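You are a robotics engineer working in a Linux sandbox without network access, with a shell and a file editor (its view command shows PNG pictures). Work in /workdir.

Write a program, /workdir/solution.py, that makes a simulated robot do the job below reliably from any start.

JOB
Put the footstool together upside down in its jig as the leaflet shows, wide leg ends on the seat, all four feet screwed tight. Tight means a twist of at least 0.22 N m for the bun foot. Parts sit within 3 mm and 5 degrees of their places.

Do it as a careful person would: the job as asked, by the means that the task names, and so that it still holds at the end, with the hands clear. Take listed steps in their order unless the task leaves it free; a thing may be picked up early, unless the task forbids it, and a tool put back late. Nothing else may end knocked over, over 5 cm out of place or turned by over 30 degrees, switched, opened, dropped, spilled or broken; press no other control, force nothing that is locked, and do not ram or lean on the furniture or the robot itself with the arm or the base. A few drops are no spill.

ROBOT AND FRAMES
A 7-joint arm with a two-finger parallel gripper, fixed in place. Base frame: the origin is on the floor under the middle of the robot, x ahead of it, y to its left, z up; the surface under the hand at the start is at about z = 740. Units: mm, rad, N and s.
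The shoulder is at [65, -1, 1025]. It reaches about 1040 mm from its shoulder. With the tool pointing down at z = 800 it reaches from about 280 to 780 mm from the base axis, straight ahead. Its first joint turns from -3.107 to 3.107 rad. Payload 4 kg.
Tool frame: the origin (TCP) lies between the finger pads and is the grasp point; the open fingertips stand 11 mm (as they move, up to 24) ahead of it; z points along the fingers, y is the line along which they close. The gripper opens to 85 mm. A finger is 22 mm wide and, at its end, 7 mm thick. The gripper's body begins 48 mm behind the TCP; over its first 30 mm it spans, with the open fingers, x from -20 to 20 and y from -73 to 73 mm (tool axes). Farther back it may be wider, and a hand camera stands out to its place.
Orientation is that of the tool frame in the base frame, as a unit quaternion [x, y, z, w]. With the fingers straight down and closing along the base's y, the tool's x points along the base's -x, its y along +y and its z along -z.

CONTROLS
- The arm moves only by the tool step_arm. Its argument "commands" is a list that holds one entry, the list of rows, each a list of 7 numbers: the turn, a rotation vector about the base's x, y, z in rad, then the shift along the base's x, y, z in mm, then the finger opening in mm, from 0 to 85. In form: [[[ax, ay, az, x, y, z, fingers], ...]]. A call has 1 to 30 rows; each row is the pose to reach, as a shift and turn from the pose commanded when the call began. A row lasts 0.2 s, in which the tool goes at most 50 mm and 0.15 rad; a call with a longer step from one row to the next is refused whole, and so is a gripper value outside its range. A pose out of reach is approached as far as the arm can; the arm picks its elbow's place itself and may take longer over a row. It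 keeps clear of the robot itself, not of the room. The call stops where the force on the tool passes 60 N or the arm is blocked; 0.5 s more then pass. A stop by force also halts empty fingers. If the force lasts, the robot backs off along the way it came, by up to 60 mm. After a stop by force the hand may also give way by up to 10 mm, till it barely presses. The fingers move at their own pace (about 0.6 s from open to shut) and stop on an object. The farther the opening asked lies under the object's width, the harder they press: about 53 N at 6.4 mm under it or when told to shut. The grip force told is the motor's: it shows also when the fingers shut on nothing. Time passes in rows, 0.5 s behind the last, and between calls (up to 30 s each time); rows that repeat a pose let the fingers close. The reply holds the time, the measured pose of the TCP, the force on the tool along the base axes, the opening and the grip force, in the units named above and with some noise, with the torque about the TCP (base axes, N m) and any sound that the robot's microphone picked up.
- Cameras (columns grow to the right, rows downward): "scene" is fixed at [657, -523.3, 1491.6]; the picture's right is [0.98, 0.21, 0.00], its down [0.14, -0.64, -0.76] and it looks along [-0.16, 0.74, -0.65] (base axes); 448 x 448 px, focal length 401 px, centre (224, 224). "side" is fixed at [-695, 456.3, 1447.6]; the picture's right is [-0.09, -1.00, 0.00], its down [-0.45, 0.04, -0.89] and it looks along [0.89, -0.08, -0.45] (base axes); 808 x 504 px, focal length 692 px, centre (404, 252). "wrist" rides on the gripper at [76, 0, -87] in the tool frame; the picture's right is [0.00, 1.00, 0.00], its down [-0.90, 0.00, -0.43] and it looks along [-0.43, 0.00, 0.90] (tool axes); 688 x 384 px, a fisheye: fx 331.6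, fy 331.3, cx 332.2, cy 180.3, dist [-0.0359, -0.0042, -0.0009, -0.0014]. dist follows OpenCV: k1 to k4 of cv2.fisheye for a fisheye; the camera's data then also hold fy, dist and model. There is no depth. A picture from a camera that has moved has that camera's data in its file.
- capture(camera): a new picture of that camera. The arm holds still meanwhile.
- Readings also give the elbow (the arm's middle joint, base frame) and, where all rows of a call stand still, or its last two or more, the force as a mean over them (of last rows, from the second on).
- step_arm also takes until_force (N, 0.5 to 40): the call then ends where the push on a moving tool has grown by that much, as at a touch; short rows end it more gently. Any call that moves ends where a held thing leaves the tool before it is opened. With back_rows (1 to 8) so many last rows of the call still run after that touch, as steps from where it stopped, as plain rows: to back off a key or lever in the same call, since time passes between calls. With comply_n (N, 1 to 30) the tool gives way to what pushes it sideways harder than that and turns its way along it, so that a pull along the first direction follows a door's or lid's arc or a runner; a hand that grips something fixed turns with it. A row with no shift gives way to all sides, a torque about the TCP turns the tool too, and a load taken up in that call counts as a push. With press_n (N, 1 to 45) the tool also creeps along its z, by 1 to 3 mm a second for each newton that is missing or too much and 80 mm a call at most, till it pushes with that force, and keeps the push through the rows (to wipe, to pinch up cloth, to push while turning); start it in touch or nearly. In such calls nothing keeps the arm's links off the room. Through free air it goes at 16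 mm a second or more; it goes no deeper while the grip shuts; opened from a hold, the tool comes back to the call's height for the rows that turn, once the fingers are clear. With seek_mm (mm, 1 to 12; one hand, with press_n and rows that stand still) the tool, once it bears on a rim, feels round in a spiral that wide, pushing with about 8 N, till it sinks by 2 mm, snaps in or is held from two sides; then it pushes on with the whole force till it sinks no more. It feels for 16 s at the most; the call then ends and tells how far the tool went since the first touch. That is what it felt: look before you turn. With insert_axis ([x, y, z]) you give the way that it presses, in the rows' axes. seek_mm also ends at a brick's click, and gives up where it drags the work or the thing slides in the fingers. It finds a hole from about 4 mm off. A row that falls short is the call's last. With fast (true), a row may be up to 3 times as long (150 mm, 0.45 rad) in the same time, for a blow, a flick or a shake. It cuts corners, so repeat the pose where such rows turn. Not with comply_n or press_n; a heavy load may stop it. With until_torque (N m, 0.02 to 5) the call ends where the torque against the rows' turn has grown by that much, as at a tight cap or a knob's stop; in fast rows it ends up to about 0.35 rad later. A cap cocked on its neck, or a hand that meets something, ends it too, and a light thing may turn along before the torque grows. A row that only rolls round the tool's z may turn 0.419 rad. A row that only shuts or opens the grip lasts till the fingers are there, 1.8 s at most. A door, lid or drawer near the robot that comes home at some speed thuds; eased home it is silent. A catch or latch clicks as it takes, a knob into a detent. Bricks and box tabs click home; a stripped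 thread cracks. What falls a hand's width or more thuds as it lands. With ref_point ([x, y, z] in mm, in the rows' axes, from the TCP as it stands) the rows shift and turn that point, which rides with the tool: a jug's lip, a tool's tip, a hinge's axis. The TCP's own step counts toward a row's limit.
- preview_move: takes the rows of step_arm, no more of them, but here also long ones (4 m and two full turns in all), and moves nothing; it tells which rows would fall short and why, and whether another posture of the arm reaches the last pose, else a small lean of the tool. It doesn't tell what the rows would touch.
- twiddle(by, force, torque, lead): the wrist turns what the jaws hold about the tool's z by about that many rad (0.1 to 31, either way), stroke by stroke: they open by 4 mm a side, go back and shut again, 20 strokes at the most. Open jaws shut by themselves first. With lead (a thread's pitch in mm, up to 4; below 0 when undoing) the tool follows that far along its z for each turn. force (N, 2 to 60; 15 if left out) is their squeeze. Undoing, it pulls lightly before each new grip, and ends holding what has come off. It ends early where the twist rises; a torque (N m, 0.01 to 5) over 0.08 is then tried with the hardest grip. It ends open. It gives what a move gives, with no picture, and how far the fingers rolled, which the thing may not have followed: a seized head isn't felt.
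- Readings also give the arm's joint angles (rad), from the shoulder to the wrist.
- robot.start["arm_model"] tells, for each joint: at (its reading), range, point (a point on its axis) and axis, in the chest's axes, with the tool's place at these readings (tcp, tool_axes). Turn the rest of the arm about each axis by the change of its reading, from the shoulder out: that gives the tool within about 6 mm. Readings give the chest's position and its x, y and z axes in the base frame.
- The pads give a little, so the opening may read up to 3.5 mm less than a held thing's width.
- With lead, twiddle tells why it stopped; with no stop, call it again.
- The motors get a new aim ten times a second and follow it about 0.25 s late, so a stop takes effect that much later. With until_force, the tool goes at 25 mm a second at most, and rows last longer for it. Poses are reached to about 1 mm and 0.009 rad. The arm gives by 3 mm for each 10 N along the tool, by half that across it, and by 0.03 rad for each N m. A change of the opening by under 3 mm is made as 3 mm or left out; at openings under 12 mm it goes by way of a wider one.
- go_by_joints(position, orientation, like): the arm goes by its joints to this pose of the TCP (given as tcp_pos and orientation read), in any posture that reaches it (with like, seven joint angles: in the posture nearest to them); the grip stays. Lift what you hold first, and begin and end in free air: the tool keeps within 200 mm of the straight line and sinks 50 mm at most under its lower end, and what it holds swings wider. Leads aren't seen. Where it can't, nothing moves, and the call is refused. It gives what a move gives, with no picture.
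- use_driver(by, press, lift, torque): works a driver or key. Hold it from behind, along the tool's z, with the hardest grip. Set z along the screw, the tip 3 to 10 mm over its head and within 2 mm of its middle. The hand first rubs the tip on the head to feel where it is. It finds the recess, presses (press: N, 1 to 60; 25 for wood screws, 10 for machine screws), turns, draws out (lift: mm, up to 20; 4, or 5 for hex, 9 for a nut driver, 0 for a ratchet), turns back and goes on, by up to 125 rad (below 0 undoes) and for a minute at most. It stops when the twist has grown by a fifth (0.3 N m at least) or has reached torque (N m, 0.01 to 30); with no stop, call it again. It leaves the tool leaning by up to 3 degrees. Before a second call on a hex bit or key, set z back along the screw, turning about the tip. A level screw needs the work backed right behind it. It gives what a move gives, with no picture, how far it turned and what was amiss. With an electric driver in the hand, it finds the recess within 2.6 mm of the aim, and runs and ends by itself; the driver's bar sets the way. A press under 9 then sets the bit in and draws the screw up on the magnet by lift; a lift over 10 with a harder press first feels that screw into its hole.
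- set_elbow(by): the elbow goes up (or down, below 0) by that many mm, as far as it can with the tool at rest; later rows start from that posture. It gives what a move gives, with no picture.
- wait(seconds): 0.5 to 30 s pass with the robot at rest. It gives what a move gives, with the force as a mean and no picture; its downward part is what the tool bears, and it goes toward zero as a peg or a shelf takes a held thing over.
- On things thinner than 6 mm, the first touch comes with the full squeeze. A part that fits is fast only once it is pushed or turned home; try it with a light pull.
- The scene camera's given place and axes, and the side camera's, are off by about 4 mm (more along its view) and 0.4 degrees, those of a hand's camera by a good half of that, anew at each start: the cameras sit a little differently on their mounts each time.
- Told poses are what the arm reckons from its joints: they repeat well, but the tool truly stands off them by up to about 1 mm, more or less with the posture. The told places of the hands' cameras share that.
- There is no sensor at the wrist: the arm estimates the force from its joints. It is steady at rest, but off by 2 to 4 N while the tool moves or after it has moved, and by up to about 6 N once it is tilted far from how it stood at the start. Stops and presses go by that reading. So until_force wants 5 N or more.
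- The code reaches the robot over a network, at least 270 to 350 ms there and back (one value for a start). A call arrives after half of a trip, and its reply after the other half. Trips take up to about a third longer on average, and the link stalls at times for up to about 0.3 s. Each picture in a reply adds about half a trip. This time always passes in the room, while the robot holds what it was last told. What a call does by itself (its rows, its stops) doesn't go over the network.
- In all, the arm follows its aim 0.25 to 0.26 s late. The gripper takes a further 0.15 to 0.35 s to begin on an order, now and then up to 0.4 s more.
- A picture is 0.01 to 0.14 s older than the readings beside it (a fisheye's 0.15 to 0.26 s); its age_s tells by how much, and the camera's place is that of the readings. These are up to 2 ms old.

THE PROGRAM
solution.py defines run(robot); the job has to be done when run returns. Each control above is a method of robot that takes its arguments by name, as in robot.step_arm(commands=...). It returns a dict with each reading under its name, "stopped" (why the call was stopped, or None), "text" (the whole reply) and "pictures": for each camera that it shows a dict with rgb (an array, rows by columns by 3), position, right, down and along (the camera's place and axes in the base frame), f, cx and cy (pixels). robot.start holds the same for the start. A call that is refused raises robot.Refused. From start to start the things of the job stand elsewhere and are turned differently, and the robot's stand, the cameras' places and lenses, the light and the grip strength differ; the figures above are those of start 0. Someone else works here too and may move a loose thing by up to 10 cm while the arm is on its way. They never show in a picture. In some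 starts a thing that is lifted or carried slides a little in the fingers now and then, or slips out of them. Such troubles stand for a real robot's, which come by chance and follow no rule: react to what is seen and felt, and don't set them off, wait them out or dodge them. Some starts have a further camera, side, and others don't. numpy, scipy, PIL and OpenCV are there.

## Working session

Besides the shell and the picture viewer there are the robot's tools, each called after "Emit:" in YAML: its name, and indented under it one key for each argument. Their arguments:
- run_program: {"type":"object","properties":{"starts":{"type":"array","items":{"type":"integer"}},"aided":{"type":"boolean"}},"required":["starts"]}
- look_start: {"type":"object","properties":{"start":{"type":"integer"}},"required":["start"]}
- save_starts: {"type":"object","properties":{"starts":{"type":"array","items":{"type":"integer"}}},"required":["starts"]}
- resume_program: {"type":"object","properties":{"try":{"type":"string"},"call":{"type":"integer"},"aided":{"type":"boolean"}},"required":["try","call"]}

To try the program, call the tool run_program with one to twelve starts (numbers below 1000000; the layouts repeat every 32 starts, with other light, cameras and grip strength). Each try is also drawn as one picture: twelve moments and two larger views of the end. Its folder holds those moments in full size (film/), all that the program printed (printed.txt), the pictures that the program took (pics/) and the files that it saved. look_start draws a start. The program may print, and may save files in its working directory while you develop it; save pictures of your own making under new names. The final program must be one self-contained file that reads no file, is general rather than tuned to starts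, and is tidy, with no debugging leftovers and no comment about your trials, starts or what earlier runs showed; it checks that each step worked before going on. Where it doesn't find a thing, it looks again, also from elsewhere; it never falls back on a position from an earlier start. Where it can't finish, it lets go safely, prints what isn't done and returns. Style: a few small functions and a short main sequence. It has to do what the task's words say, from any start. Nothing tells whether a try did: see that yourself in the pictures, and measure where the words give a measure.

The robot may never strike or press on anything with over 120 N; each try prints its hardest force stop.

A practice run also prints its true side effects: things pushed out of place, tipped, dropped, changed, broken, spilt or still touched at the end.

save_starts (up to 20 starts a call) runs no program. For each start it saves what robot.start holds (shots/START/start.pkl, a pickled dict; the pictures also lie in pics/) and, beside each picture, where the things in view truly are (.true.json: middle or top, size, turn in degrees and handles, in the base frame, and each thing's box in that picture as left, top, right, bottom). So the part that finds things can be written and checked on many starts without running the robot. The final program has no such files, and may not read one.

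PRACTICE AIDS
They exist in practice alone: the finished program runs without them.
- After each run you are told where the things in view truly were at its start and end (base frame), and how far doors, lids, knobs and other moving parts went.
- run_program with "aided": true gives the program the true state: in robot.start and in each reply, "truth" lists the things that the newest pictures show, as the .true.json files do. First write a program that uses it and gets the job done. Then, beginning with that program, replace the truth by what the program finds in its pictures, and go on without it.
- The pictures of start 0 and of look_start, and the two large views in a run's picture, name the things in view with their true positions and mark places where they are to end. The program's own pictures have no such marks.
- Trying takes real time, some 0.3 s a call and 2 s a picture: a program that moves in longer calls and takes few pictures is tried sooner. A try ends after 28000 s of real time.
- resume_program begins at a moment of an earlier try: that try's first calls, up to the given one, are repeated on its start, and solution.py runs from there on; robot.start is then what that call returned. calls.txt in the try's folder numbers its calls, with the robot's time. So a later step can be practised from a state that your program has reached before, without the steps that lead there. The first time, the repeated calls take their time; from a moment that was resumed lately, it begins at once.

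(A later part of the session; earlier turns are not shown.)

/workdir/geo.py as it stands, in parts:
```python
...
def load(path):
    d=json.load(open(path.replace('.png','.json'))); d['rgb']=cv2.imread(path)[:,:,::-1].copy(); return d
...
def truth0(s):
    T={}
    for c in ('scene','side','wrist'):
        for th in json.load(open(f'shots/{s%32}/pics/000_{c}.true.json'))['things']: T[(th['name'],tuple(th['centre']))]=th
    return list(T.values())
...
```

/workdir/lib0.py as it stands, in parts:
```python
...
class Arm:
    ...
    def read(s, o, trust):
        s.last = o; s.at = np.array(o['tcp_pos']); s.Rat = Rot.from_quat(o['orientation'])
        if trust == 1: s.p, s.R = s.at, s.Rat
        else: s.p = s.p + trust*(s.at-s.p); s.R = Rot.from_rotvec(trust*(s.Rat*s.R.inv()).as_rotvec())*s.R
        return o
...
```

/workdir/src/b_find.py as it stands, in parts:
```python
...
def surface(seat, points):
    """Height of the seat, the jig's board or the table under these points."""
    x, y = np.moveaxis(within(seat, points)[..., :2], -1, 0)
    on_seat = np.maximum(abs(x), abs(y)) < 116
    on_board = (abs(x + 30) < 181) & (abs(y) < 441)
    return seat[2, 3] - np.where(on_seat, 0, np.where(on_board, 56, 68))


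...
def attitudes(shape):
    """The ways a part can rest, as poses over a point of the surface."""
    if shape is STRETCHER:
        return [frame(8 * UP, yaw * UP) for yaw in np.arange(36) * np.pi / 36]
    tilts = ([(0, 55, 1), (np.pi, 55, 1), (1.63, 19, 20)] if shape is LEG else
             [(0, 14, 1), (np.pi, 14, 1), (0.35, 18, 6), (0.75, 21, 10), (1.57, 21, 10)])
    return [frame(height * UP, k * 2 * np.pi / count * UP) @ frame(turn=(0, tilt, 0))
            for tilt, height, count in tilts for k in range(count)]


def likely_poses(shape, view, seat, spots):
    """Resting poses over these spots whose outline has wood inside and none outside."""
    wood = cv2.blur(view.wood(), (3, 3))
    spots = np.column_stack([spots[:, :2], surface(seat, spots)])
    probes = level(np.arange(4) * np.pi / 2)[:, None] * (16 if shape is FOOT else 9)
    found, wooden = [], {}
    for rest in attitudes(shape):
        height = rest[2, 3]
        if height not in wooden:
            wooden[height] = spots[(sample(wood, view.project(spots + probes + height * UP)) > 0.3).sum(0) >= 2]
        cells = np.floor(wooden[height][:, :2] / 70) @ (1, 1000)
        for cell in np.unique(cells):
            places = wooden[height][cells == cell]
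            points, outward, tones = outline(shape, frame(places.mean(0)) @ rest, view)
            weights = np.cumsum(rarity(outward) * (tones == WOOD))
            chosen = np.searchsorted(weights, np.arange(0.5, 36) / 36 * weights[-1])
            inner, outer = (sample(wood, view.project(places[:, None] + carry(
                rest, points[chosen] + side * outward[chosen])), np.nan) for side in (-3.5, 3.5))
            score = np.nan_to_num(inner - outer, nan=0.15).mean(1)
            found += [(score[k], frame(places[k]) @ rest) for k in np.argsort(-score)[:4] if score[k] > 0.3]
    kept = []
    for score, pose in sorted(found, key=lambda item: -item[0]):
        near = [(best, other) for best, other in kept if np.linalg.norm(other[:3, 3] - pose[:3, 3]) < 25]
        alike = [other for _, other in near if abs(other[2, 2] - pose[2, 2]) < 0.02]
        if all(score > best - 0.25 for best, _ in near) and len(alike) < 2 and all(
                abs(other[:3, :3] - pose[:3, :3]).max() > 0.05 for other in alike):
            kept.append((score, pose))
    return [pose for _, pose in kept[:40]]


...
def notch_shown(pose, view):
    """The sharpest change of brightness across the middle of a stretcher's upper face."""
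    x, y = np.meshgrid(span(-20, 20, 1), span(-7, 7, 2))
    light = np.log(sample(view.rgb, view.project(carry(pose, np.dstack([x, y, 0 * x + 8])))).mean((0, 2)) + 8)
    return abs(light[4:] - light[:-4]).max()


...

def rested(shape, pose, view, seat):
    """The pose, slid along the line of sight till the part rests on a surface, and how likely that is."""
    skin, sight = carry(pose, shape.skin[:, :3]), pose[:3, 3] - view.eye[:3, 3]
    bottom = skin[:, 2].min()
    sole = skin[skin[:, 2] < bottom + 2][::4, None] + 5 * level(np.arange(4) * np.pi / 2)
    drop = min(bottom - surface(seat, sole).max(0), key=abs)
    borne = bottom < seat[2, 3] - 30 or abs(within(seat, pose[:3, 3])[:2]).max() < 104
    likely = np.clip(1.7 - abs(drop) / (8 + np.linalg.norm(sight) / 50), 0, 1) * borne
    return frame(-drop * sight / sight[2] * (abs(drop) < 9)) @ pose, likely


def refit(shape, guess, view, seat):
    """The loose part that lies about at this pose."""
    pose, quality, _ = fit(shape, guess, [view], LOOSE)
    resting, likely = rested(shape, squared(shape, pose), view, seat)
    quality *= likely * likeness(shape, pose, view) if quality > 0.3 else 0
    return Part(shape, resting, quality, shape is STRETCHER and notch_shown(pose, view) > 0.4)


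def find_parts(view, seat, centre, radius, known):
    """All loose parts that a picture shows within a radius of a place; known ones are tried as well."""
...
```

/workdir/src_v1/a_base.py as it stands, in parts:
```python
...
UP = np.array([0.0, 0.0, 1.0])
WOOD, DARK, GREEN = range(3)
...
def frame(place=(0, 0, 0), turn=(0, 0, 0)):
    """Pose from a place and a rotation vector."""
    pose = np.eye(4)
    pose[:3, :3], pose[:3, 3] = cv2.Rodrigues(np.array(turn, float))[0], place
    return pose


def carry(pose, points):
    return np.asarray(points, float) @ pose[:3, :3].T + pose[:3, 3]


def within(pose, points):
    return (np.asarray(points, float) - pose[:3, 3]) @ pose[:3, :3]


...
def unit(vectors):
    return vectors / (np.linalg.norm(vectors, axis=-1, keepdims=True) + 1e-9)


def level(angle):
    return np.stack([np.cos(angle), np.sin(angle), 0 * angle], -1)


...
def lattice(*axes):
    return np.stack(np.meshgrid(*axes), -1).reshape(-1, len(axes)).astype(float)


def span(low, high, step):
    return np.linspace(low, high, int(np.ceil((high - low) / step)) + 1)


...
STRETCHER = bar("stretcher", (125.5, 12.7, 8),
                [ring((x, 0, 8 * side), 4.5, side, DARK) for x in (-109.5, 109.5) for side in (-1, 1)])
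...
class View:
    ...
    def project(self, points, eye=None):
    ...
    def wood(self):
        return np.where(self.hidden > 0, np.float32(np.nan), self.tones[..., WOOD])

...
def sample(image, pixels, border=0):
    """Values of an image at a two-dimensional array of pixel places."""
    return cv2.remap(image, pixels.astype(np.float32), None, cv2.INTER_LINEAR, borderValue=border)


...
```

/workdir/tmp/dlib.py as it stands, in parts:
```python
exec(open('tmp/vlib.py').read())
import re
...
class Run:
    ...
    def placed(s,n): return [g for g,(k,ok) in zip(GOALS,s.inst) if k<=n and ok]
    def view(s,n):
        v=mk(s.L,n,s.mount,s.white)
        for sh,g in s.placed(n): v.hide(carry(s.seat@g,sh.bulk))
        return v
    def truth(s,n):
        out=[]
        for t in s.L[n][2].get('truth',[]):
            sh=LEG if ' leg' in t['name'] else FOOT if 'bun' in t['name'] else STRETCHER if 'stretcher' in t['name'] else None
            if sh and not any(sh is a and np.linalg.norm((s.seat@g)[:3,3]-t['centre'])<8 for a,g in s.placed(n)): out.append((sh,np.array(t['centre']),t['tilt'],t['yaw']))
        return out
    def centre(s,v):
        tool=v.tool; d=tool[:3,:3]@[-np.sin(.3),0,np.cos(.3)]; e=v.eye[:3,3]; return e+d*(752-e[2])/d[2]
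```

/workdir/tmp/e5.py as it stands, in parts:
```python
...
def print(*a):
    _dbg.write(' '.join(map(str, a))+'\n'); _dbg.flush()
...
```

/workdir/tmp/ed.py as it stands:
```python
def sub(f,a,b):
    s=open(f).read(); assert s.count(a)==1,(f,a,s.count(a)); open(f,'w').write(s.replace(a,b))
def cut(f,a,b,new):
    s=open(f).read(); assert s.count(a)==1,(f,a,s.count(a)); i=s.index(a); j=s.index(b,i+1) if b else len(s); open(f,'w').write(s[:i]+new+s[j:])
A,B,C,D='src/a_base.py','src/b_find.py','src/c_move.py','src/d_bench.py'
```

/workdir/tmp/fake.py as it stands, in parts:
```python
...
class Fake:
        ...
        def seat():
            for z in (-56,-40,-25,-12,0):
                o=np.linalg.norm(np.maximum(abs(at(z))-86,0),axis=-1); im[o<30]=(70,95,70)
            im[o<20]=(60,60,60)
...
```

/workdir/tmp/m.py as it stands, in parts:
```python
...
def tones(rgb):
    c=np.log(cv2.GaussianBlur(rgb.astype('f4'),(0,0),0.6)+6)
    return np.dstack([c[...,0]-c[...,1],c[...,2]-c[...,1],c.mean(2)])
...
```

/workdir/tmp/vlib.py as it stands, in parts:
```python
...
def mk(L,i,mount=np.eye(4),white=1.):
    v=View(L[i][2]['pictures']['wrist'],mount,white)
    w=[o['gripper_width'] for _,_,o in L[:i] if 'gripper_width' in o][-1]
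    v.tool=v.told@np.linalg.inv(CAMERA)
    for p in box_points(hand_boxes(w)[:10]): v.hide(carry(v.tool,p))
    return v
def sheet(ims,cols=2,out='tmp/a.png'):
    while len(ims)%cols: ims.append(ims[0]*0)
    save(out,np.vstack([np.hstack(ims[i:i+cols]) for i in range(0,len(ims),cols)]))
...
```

View /workdir/tmp/a.png

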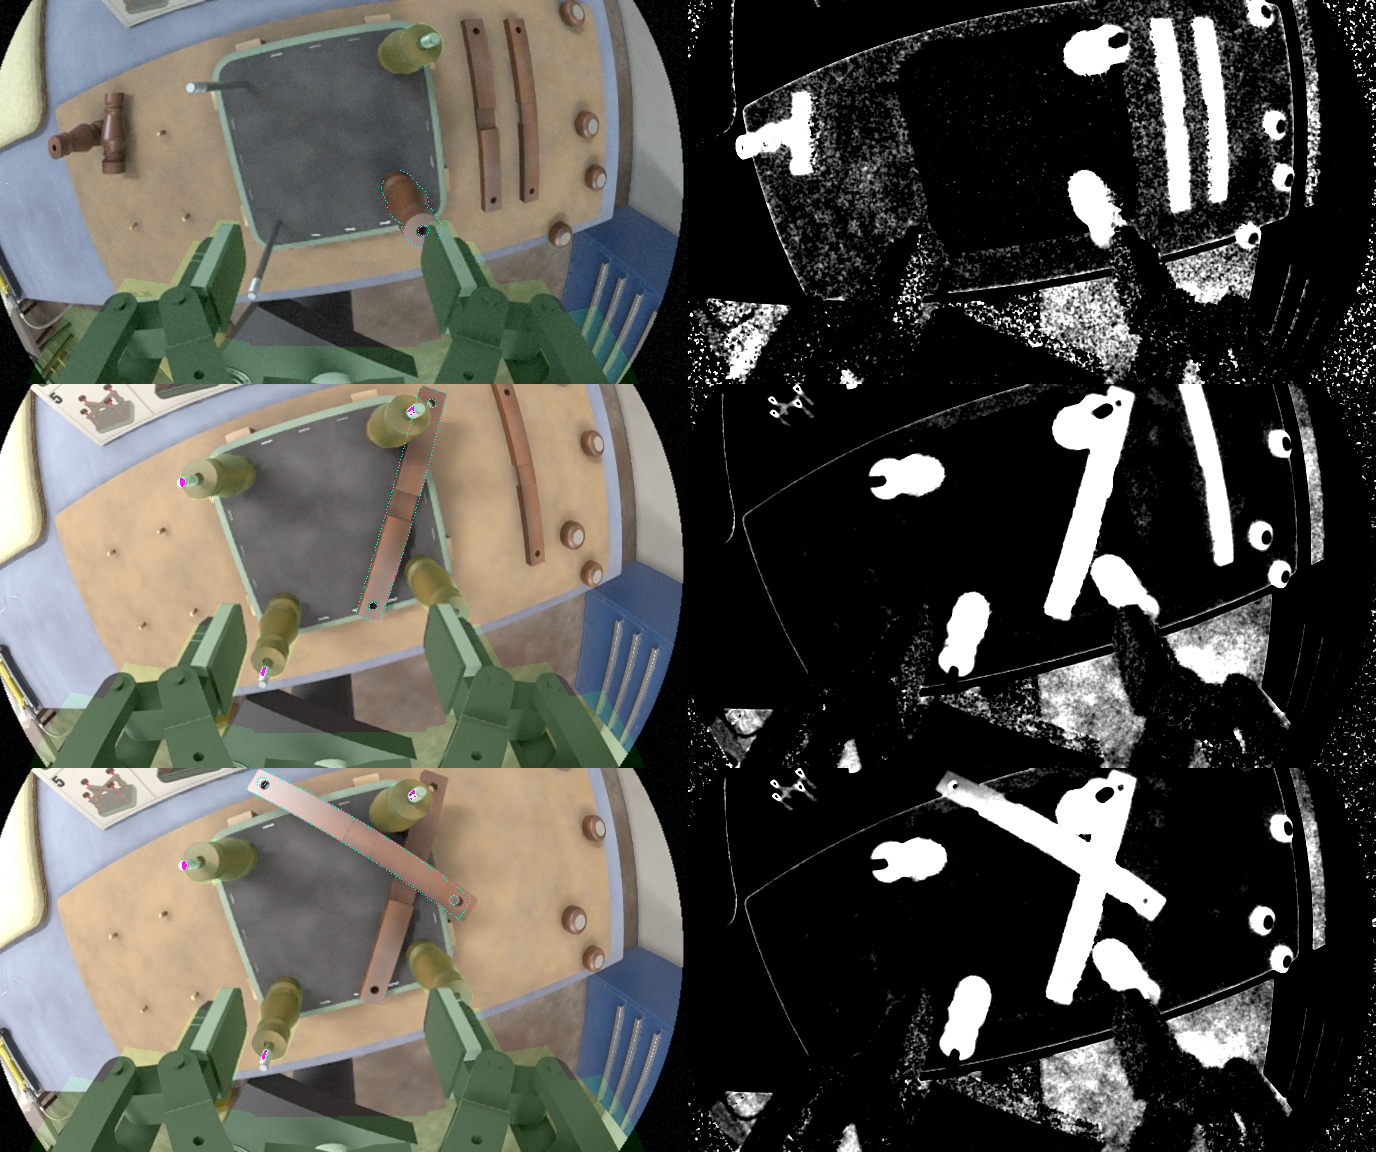

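```bash
cd /workdir && export OMP_NUM_THREADS=1; python - <<'E'
import cv2,numpy as np
a=np.ones((20,20),'f4'); a[3,3]=np.nan; print('NaNs after blur:',np.isnan(cv2.blur(a,(3,3))).sum())
exec(open('/workdir/tmp/ed.py').read())
sub(A,"np.float32(np.nan), self.tones[..., WOOD])","np.float32(np.nan), cv2.blur(self.tones[..., WOOD], (3, 3)))")
sub(B,"wood = cv2.blur(view.wood(), (3, 3))","wood = view.wood()")
cut(B,"def rested","def refit",'''def rested(shape, pose, view, seat):
    """The pose, slid along the line of sight till the part rests on a surface, and how likely that is."""
    skin, sight = carry(pose, shape.skin[:, :3]), pose[:3, 3] - view.eye[:3, 3]
    under = surface(seat, skin + 5 * level(np.arange(4) * np.pi / 2)[:, None])
    drop = min((skin[:, 2] - under).min(1), key=abs)
    borne = skin[:, 2].min() < seat[2, 3] - 30 or abs(within(seat, pose[:3, 3])[:2]).max() < 108
    likely = np.clip(1.7 - abs(drop) / (8 + np.linalg.norm(sight) / 50), 0, 1) * borne
    return frame(-drop * sight / sight[2] * (abs(drop) < 9)) @ pose, likely


''')
sub(B,"(1.63, 19, 20)] if","(0.9, 44, 16), (1.63, 19, 20), (2.2, 44, 16)] if")
E
cat > tmp/v3.py <<'E'
exec(open('tmp/dlib.py').read())
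for r in sys.argv[1:]:
    R=Run(r); seen=set(); tot=np.zeros(3,int); T0=time.time(); cnt=0
    for n in R.finds:
        v=mk(R.L,n,R.mount,R.white)
        if v.eye[2,3]<1080: continue
        T=R.truth(n); key=(tuple(np.round(v.eye[:3,3]/30)),tuple(np.round(sum(c for _,c,_,_ in T)/20)) if T else ())
        if key in seen: continue
        seen.add(key); v=R.view(n); C=R.centre(v); P=find_parts(v,R.seat,C,330,[]); cnt+=1; msg=[]
        for s,c,t,y in T:
            ok=any(p.shape is s and np.linalg.norm(p.pose[:3,3]-c)<10 and abs(np.degrees(np.arccos(np.clip(p.pose[2,2],-1,1)))-t)%180<15 for p in P) or s is STRETCHER and any(p.shape is s and np.linalg.norm(p.pose[:3,3]-c)<10 for p in P)
            due=np.linalg.norm((c-C)[:2])<300 and unit(v.eye[:3,3]-c)[2]>.68 and not sample(v.hidden,v.project(carry(frame(c),lattice([-18,18],[-18,18],[0])))[None],1).any()
            if due: tot[0]+=1; tot[1]+=not ok
            if due and not ok: msg.append(f'MISS {s.name}{within(R.seat,c).round()} t{t}')
        for p in P:
            if not any(p.shape is s and np.linalg.norm(p.pose[:3,3]-c)<15 for s,c,t,y in T): tot[2]+=1; msg.append(f'FALSE {p.shape.name}{within(R.seat,p.pose[:3,3]).round()} up{p.pose[2,2]:.2f} q{p.quality:.2f}')
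            elif p.shape is STRETCHER:
                t=min(T,key=lambda x:np.linalg.norm(p.pose[:3,3]-x[1]))[2]
                if (t<90)!=p.notch: msg.append(f'NOTCH t{t} {notch_shown(p.pose,v):.2f}')
        if msg: print(r[9:],n,'; '.join(msg),flush=True)
    print('==',r,'views',cnt,'due/miss/false',tot,f'{(time.time()-T0)/cnt:.1f}s')
E
python tmp/v3.py 012_start3 012_start8 012_start15 > tmp/o1.txt 2>&1 & python tmp/v3.py 012_start5 012_start11 012_start17 > tmp/o2.txt 2>&1; wait; cat tmp/o1.txt tmp/o2.txt | sed 's/\. / /g; s/  */ /g' | cut -c1-200
```

```text
NaNs after blur: 54
3 33 MISS leg[ 21 219 -37.] t94; NOTCH t0 0.28
3 68 NOTCH t0 0.33
3 116 NOTCH t0 0.36
3 182 NOTCH t0 0.33
3 413 MISS foot[ 9 278 -35.] t90
== 012_start3 views 23 due/miss/false [31 2 0] 3.4s
8 33 MISS leg[ 70 173 -37.] t94; NOTCH t0 0.33
8 68 MISS leg[ 72 170 -37.] t94; MISS leg[193 221 -17.] t48; NOTCH t0 0.39
8 127 MISS leg[193 221 -17.] t48
8 164 NOTCH t0 0.39
8 168 FALSE leg[ -78 -252 -34.] up-0.14 q0.62
8 175 NOTCH t0 0.35
8 247 NOTCH t0 0.29
8 251 FALSE leg[ -79 -251 -35.] up-0.12 q0.64
8 259 NOTCH t0 0.14
8 265 FALSE stretcher[-89 -22 8.] up1.00 q0.56
8 269 NOTCH t0 0.34
8 288 FALSE leg[ 42 -257 -30.] up-0.21 q0.64
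8 304 NOTCH t180 0.52
8 310 NOTCH t0 0.22
8 356 NOTCH t0 0.30
8 362 NOTCH t0 0.16
8 366 FALSE leg[-52 -24 26.] up-0.22 q0.57
8 368 FALSE foot[-93 -6 23.] up0.77 q0.61
8 371 MISS stretcher[ -0 -73 8.] t0
8 387 NOTCH t0 0.39
8 389 NOTCH t0 0.31
8 395 FALSE leg[139 11 -9.] up0.59 q0.56
8 397 FALSE leg[-103 25 51.] up0.69 q0.63
8 401 FALSE leg[105 12 18.] up-0.23 q0.78
8 459 NOTCH t0 0.32
8 465 NOTCH t0 0.11
8 510 NOTCH t0 0.30
8 516 NOTCH t0 0.18
== 012_start8 views 62 due/miss/false [93 5 9] 3.5s
15 34 NOTCH t0 0.32; FALSE leg[-167 -283 -16.] up-0.71 q0.55
15 70 NOTCH t0 0.35
15 111 NOTCH t0 0.35
15 175 NOTCH t0 0.34
15 177 NOTCH t180 2.37
15 181 NOTCH t0 0.37
15 252 NOTCH t0 0.35
15 270 NOTCH t0 0.31
15 281 NOTCH t180 2.29
15 288 NOTCH t0 0.39
15 313 MISS stretcher[ -9 -260 -48.] t180
15 319 MISS stretcher[ -9 -260 -48.] t180; FALSE stretcher[ -32 -259 -48.] up1.00 q0.89
15 325 FALSE leg[ 69 -259 -13.] up-0.56 q0.59
15 333 FALSE stretcher[ -6 -161 -51.] up0.29 q0.63; FALSE leg[-168 -262 -7.] up0.63 q0.65
15 337 MISS stretcher[ 29 -157 -48.] t0; NOTCH t180 0.47; FALSE stretcher[ 79 -154 -42.] up0.28 q0.65
15 343 NOTCH t0 0.36
15 349 NOTCH t0 0.40
15 360 FALSE foot[ -75 -157 -35.] up0.05 q0.60
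15 391 NOTCH t0 0.25; FALSE foot[ 79 -75 22.] up0.16 q0.74; FALSE leg[-161 -275 -7.] up-0.70 q0.56
15 397 FALSE foot[-80 -78 15.] up-0.99 q0.68
15 413 NOTCH t0 0.30
15 425 MISS stretcher[ 29 -157 -48.] t0
15 432 MISS stretcher[ 29 -157 -48.] t0; NOTCH t0 0.36
15 436 FALSE foot[ 135 -165 -32.] up0.61 q0.63
15 442 FALSE foot[ 108 -212 -34.] up0.21 q0.64
15 449 MISS stretcher[ 29 -157 -48.] t0; MISS stretcher[ -1 -198 -48.] t0; FALSE leg[-173 -270 -11.] up-0.60 q0.71; FALSE leg[ 64 -195 -34.] up-0.13 q0.55
15 451 MISS stretcher[ 29 -157 -48.] t0; FALSE leg[ -91 -155 -9.] up-0.66 q0.57
15 453 NOTCH t0 0.27; NOTCH t0 0.22
15 459 NOTCH t0 0.24
15 469 FALSE leg[ -22 -195 -36.] up0.01 q0.68; FALSE foot[ -76 -157 -35.] up0.05 q0.57
== 012_start15 views 53 due/miss/false [92 8 17] 3.8s
5 34 NOTCH t0 0.31
5 69 NOTCH t0 0.34
5 105 MISS leg[ 30 255 -20.] t71; NOTCH t0 0.31; FALSE leg[ 29 266 -36.] up0.28 q0.66
5 171 NOTCH t0 0.29
5 230 NOTCH t0 0.28
5 271 MISS stretcher[ -4 -114 48.] t128
5 283 MISS stretcher[ -4 -114 48.] t128
== 012_start5 views 31 due/miss/false [35 3 1] 3.5s
11 67 NOTCH t0 0.31
11 103 NOTCH t0 0.31
11 105 NOTCH t0 0.22
11 144 NOTCH t0 0.36
11 192 NOTCH t0 0.32
11 194 NOTCH t180 2.19
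11 198 NOTCH t0 0.36
11 259 NOTCH t180 2.16
11 269 MISS stretcher[31 34 8.] t180
11 289 FALSE foot[-39 110 23.] up0.72 q0.63
11 316 NOTCH t180 0.61
11 410 MISS foot[ 37 -131 -35.] t90
11 412 NOTCH t180 2.15
11 416 MISS foot[ 37 -131 -35.] t90
11 456 MISS foot[ -49 -234 -35.] t90
11 458 MISS foot[ -49 -234 -35.] t90; NOTCH t180 2.01
11 464 MISS foot[ 37 -131 -35.] t90
11 535 MISS foot[ 37 -131 -35.] t90
== 012_start11 views 43 due/miss/false [79 7 1] 5.0s
17 223 NOTCH t0 0.38
17 225 MISS leg[-80 -79 164.] t4; FALSE leg[ -79 -242 -18.] up-0.45 q0.63; FALSE foot[-112 -189 -33.] up0.28 q0.56
17 321 FALSE foot[ 75 -75 21.] up-0.14 q0.70
17 386 NOTCH t0 0.41
17 388 MISS leg[-75 -81 55.] t2; FALSE leg[ -83 -237 -17.] up-0.47 q0.56
17 613 NOTCH t0 0.39
17 615 MISS leg[-75 -78 55.] t0
17 619 NOTCH t0 0.38
17 621 MISS leg[-75 -78 165.] t0; MISS leg[-75 -78 55.] t0
== 012_start17 views 14 due/miss/false [35 5 4] 7.2s
```

```bash
cd /workdir && export OMP_NUM_THREADS=1; cat > tmp/n1.py <<'E'
exec(open('tmp/dlib.py').read())
out=[]
for r in sys.argv[1:]:
    R=Run(r); seen=set(); st=int(r.split('start')[1]); T0=[(STRETCHER,np.array(t['centre']),t['tilt'],t['yaw']) for t in truth0(st) if 'stretcher' in t['name']]
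    for n in R.finds:
        T=[t for t in R.truth(n) if t[0] is STRETCHER] if r.startswith('012') else [t for t,k in zip(sorted(T0,key=lambda t:t[2]),(4,5)) if len(R.placed(n))<=k]
        if not T: continue
        v=R.view(n)
        for s,c,t,y in T:
            if unit(v.eye[:3,3]-c)[2]<.6 or t not in (0,180): continue
            key=(tuple(np.round(v.eye[:3,3]/20)),tuple(np.round(c/10)))
            if key in seen: continue
            seen.add(key); p=refit(s,frame(c,np.radians(y)*UP),v,R.seat)
            if p.quality<.55: continue
            x,yy=np.meshgrid(span(-40,40,1),span(-20,20,1)); px=v.project(carry(p.pose,np.dstack([x,yy,0*x+8])))
            out.append(dict(r=r,n=n,t=t,d=np.linalg.norm(v.eye[:3,3]-c),eye=within(p.pose,v.eye[:3,3]),rgb=sample(v.rgb,px),hid=sample(v.hidden,px,1),wood=sample(v.tones,px)[...,0],m=notch_shown(p.pose,v)))
pickle.dump(out,open(f'tmp/notch_{sys.argv[1]}.pkl','wb')); print(len(out))
E
python tmp/n1.py 012_start{3,8,15} 011_start{0,1,2} & python tmp/n1.py 012_start{5,11,17} 011_start{6,9,23}; wait
cat > tmp/n2.py <<'E'
exec(open('tmp/vlib.py').read())
import glob
S=sum([pickle.load(open(f,'rb')) for f in glob.glob('tmp/notch_*.pkl')],[])
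rng=np.random.default_rng(0); ims=[]
for t in (0,180):
    for near in (1,0):
        A=sorted([s for s in S if s['t']==t and (s['d']<300)==near],key=lambda s:s['m']*(1 if t==0 else -1))
        print(t,near,len(A),np.round([s['m'] for s in A[:16]],2))
        for s in A[:12]:
            im=cv2.resize((255*(np.clip(s['rgb'],0,255)/255)**.7).astype('u1'),None,fx=2.7,fy=2.7); cv2.putText(im,f"{t} d{s['d']:.0f} {s['m']:.2f}",(2,12),0,.4,(0,255,255),1); ims.append(im)
sheet(ims,6)
E
python tmp/n2.py
```

```text
108
134
0 1 34 [0.   0.28 0.31 0.42 0.5  0.51 0.55 0.57 0.57 0.72 0.73 0.95 1.01 1.08 1.12 1.12]
0 0 78 [0.   0.   0.   0.   0.   0.   0.   0.1  0.12 0.15 0.15 0.16 0.17 0.21 0.22 0.23]
180 1 44 [0.49 0.36 0.35 0.32 0.26 0.25 0.25 0.22 0.2  0.2  0.2  0.2  0.2  0.18 0.18 0.18]
180 0 86 [2.37 2.19 2.18 2.01 1.16 1.02 0.64 0.61 0.54 0.47 0.35 0.3  0.21 0.21 0.2  0.19]
```

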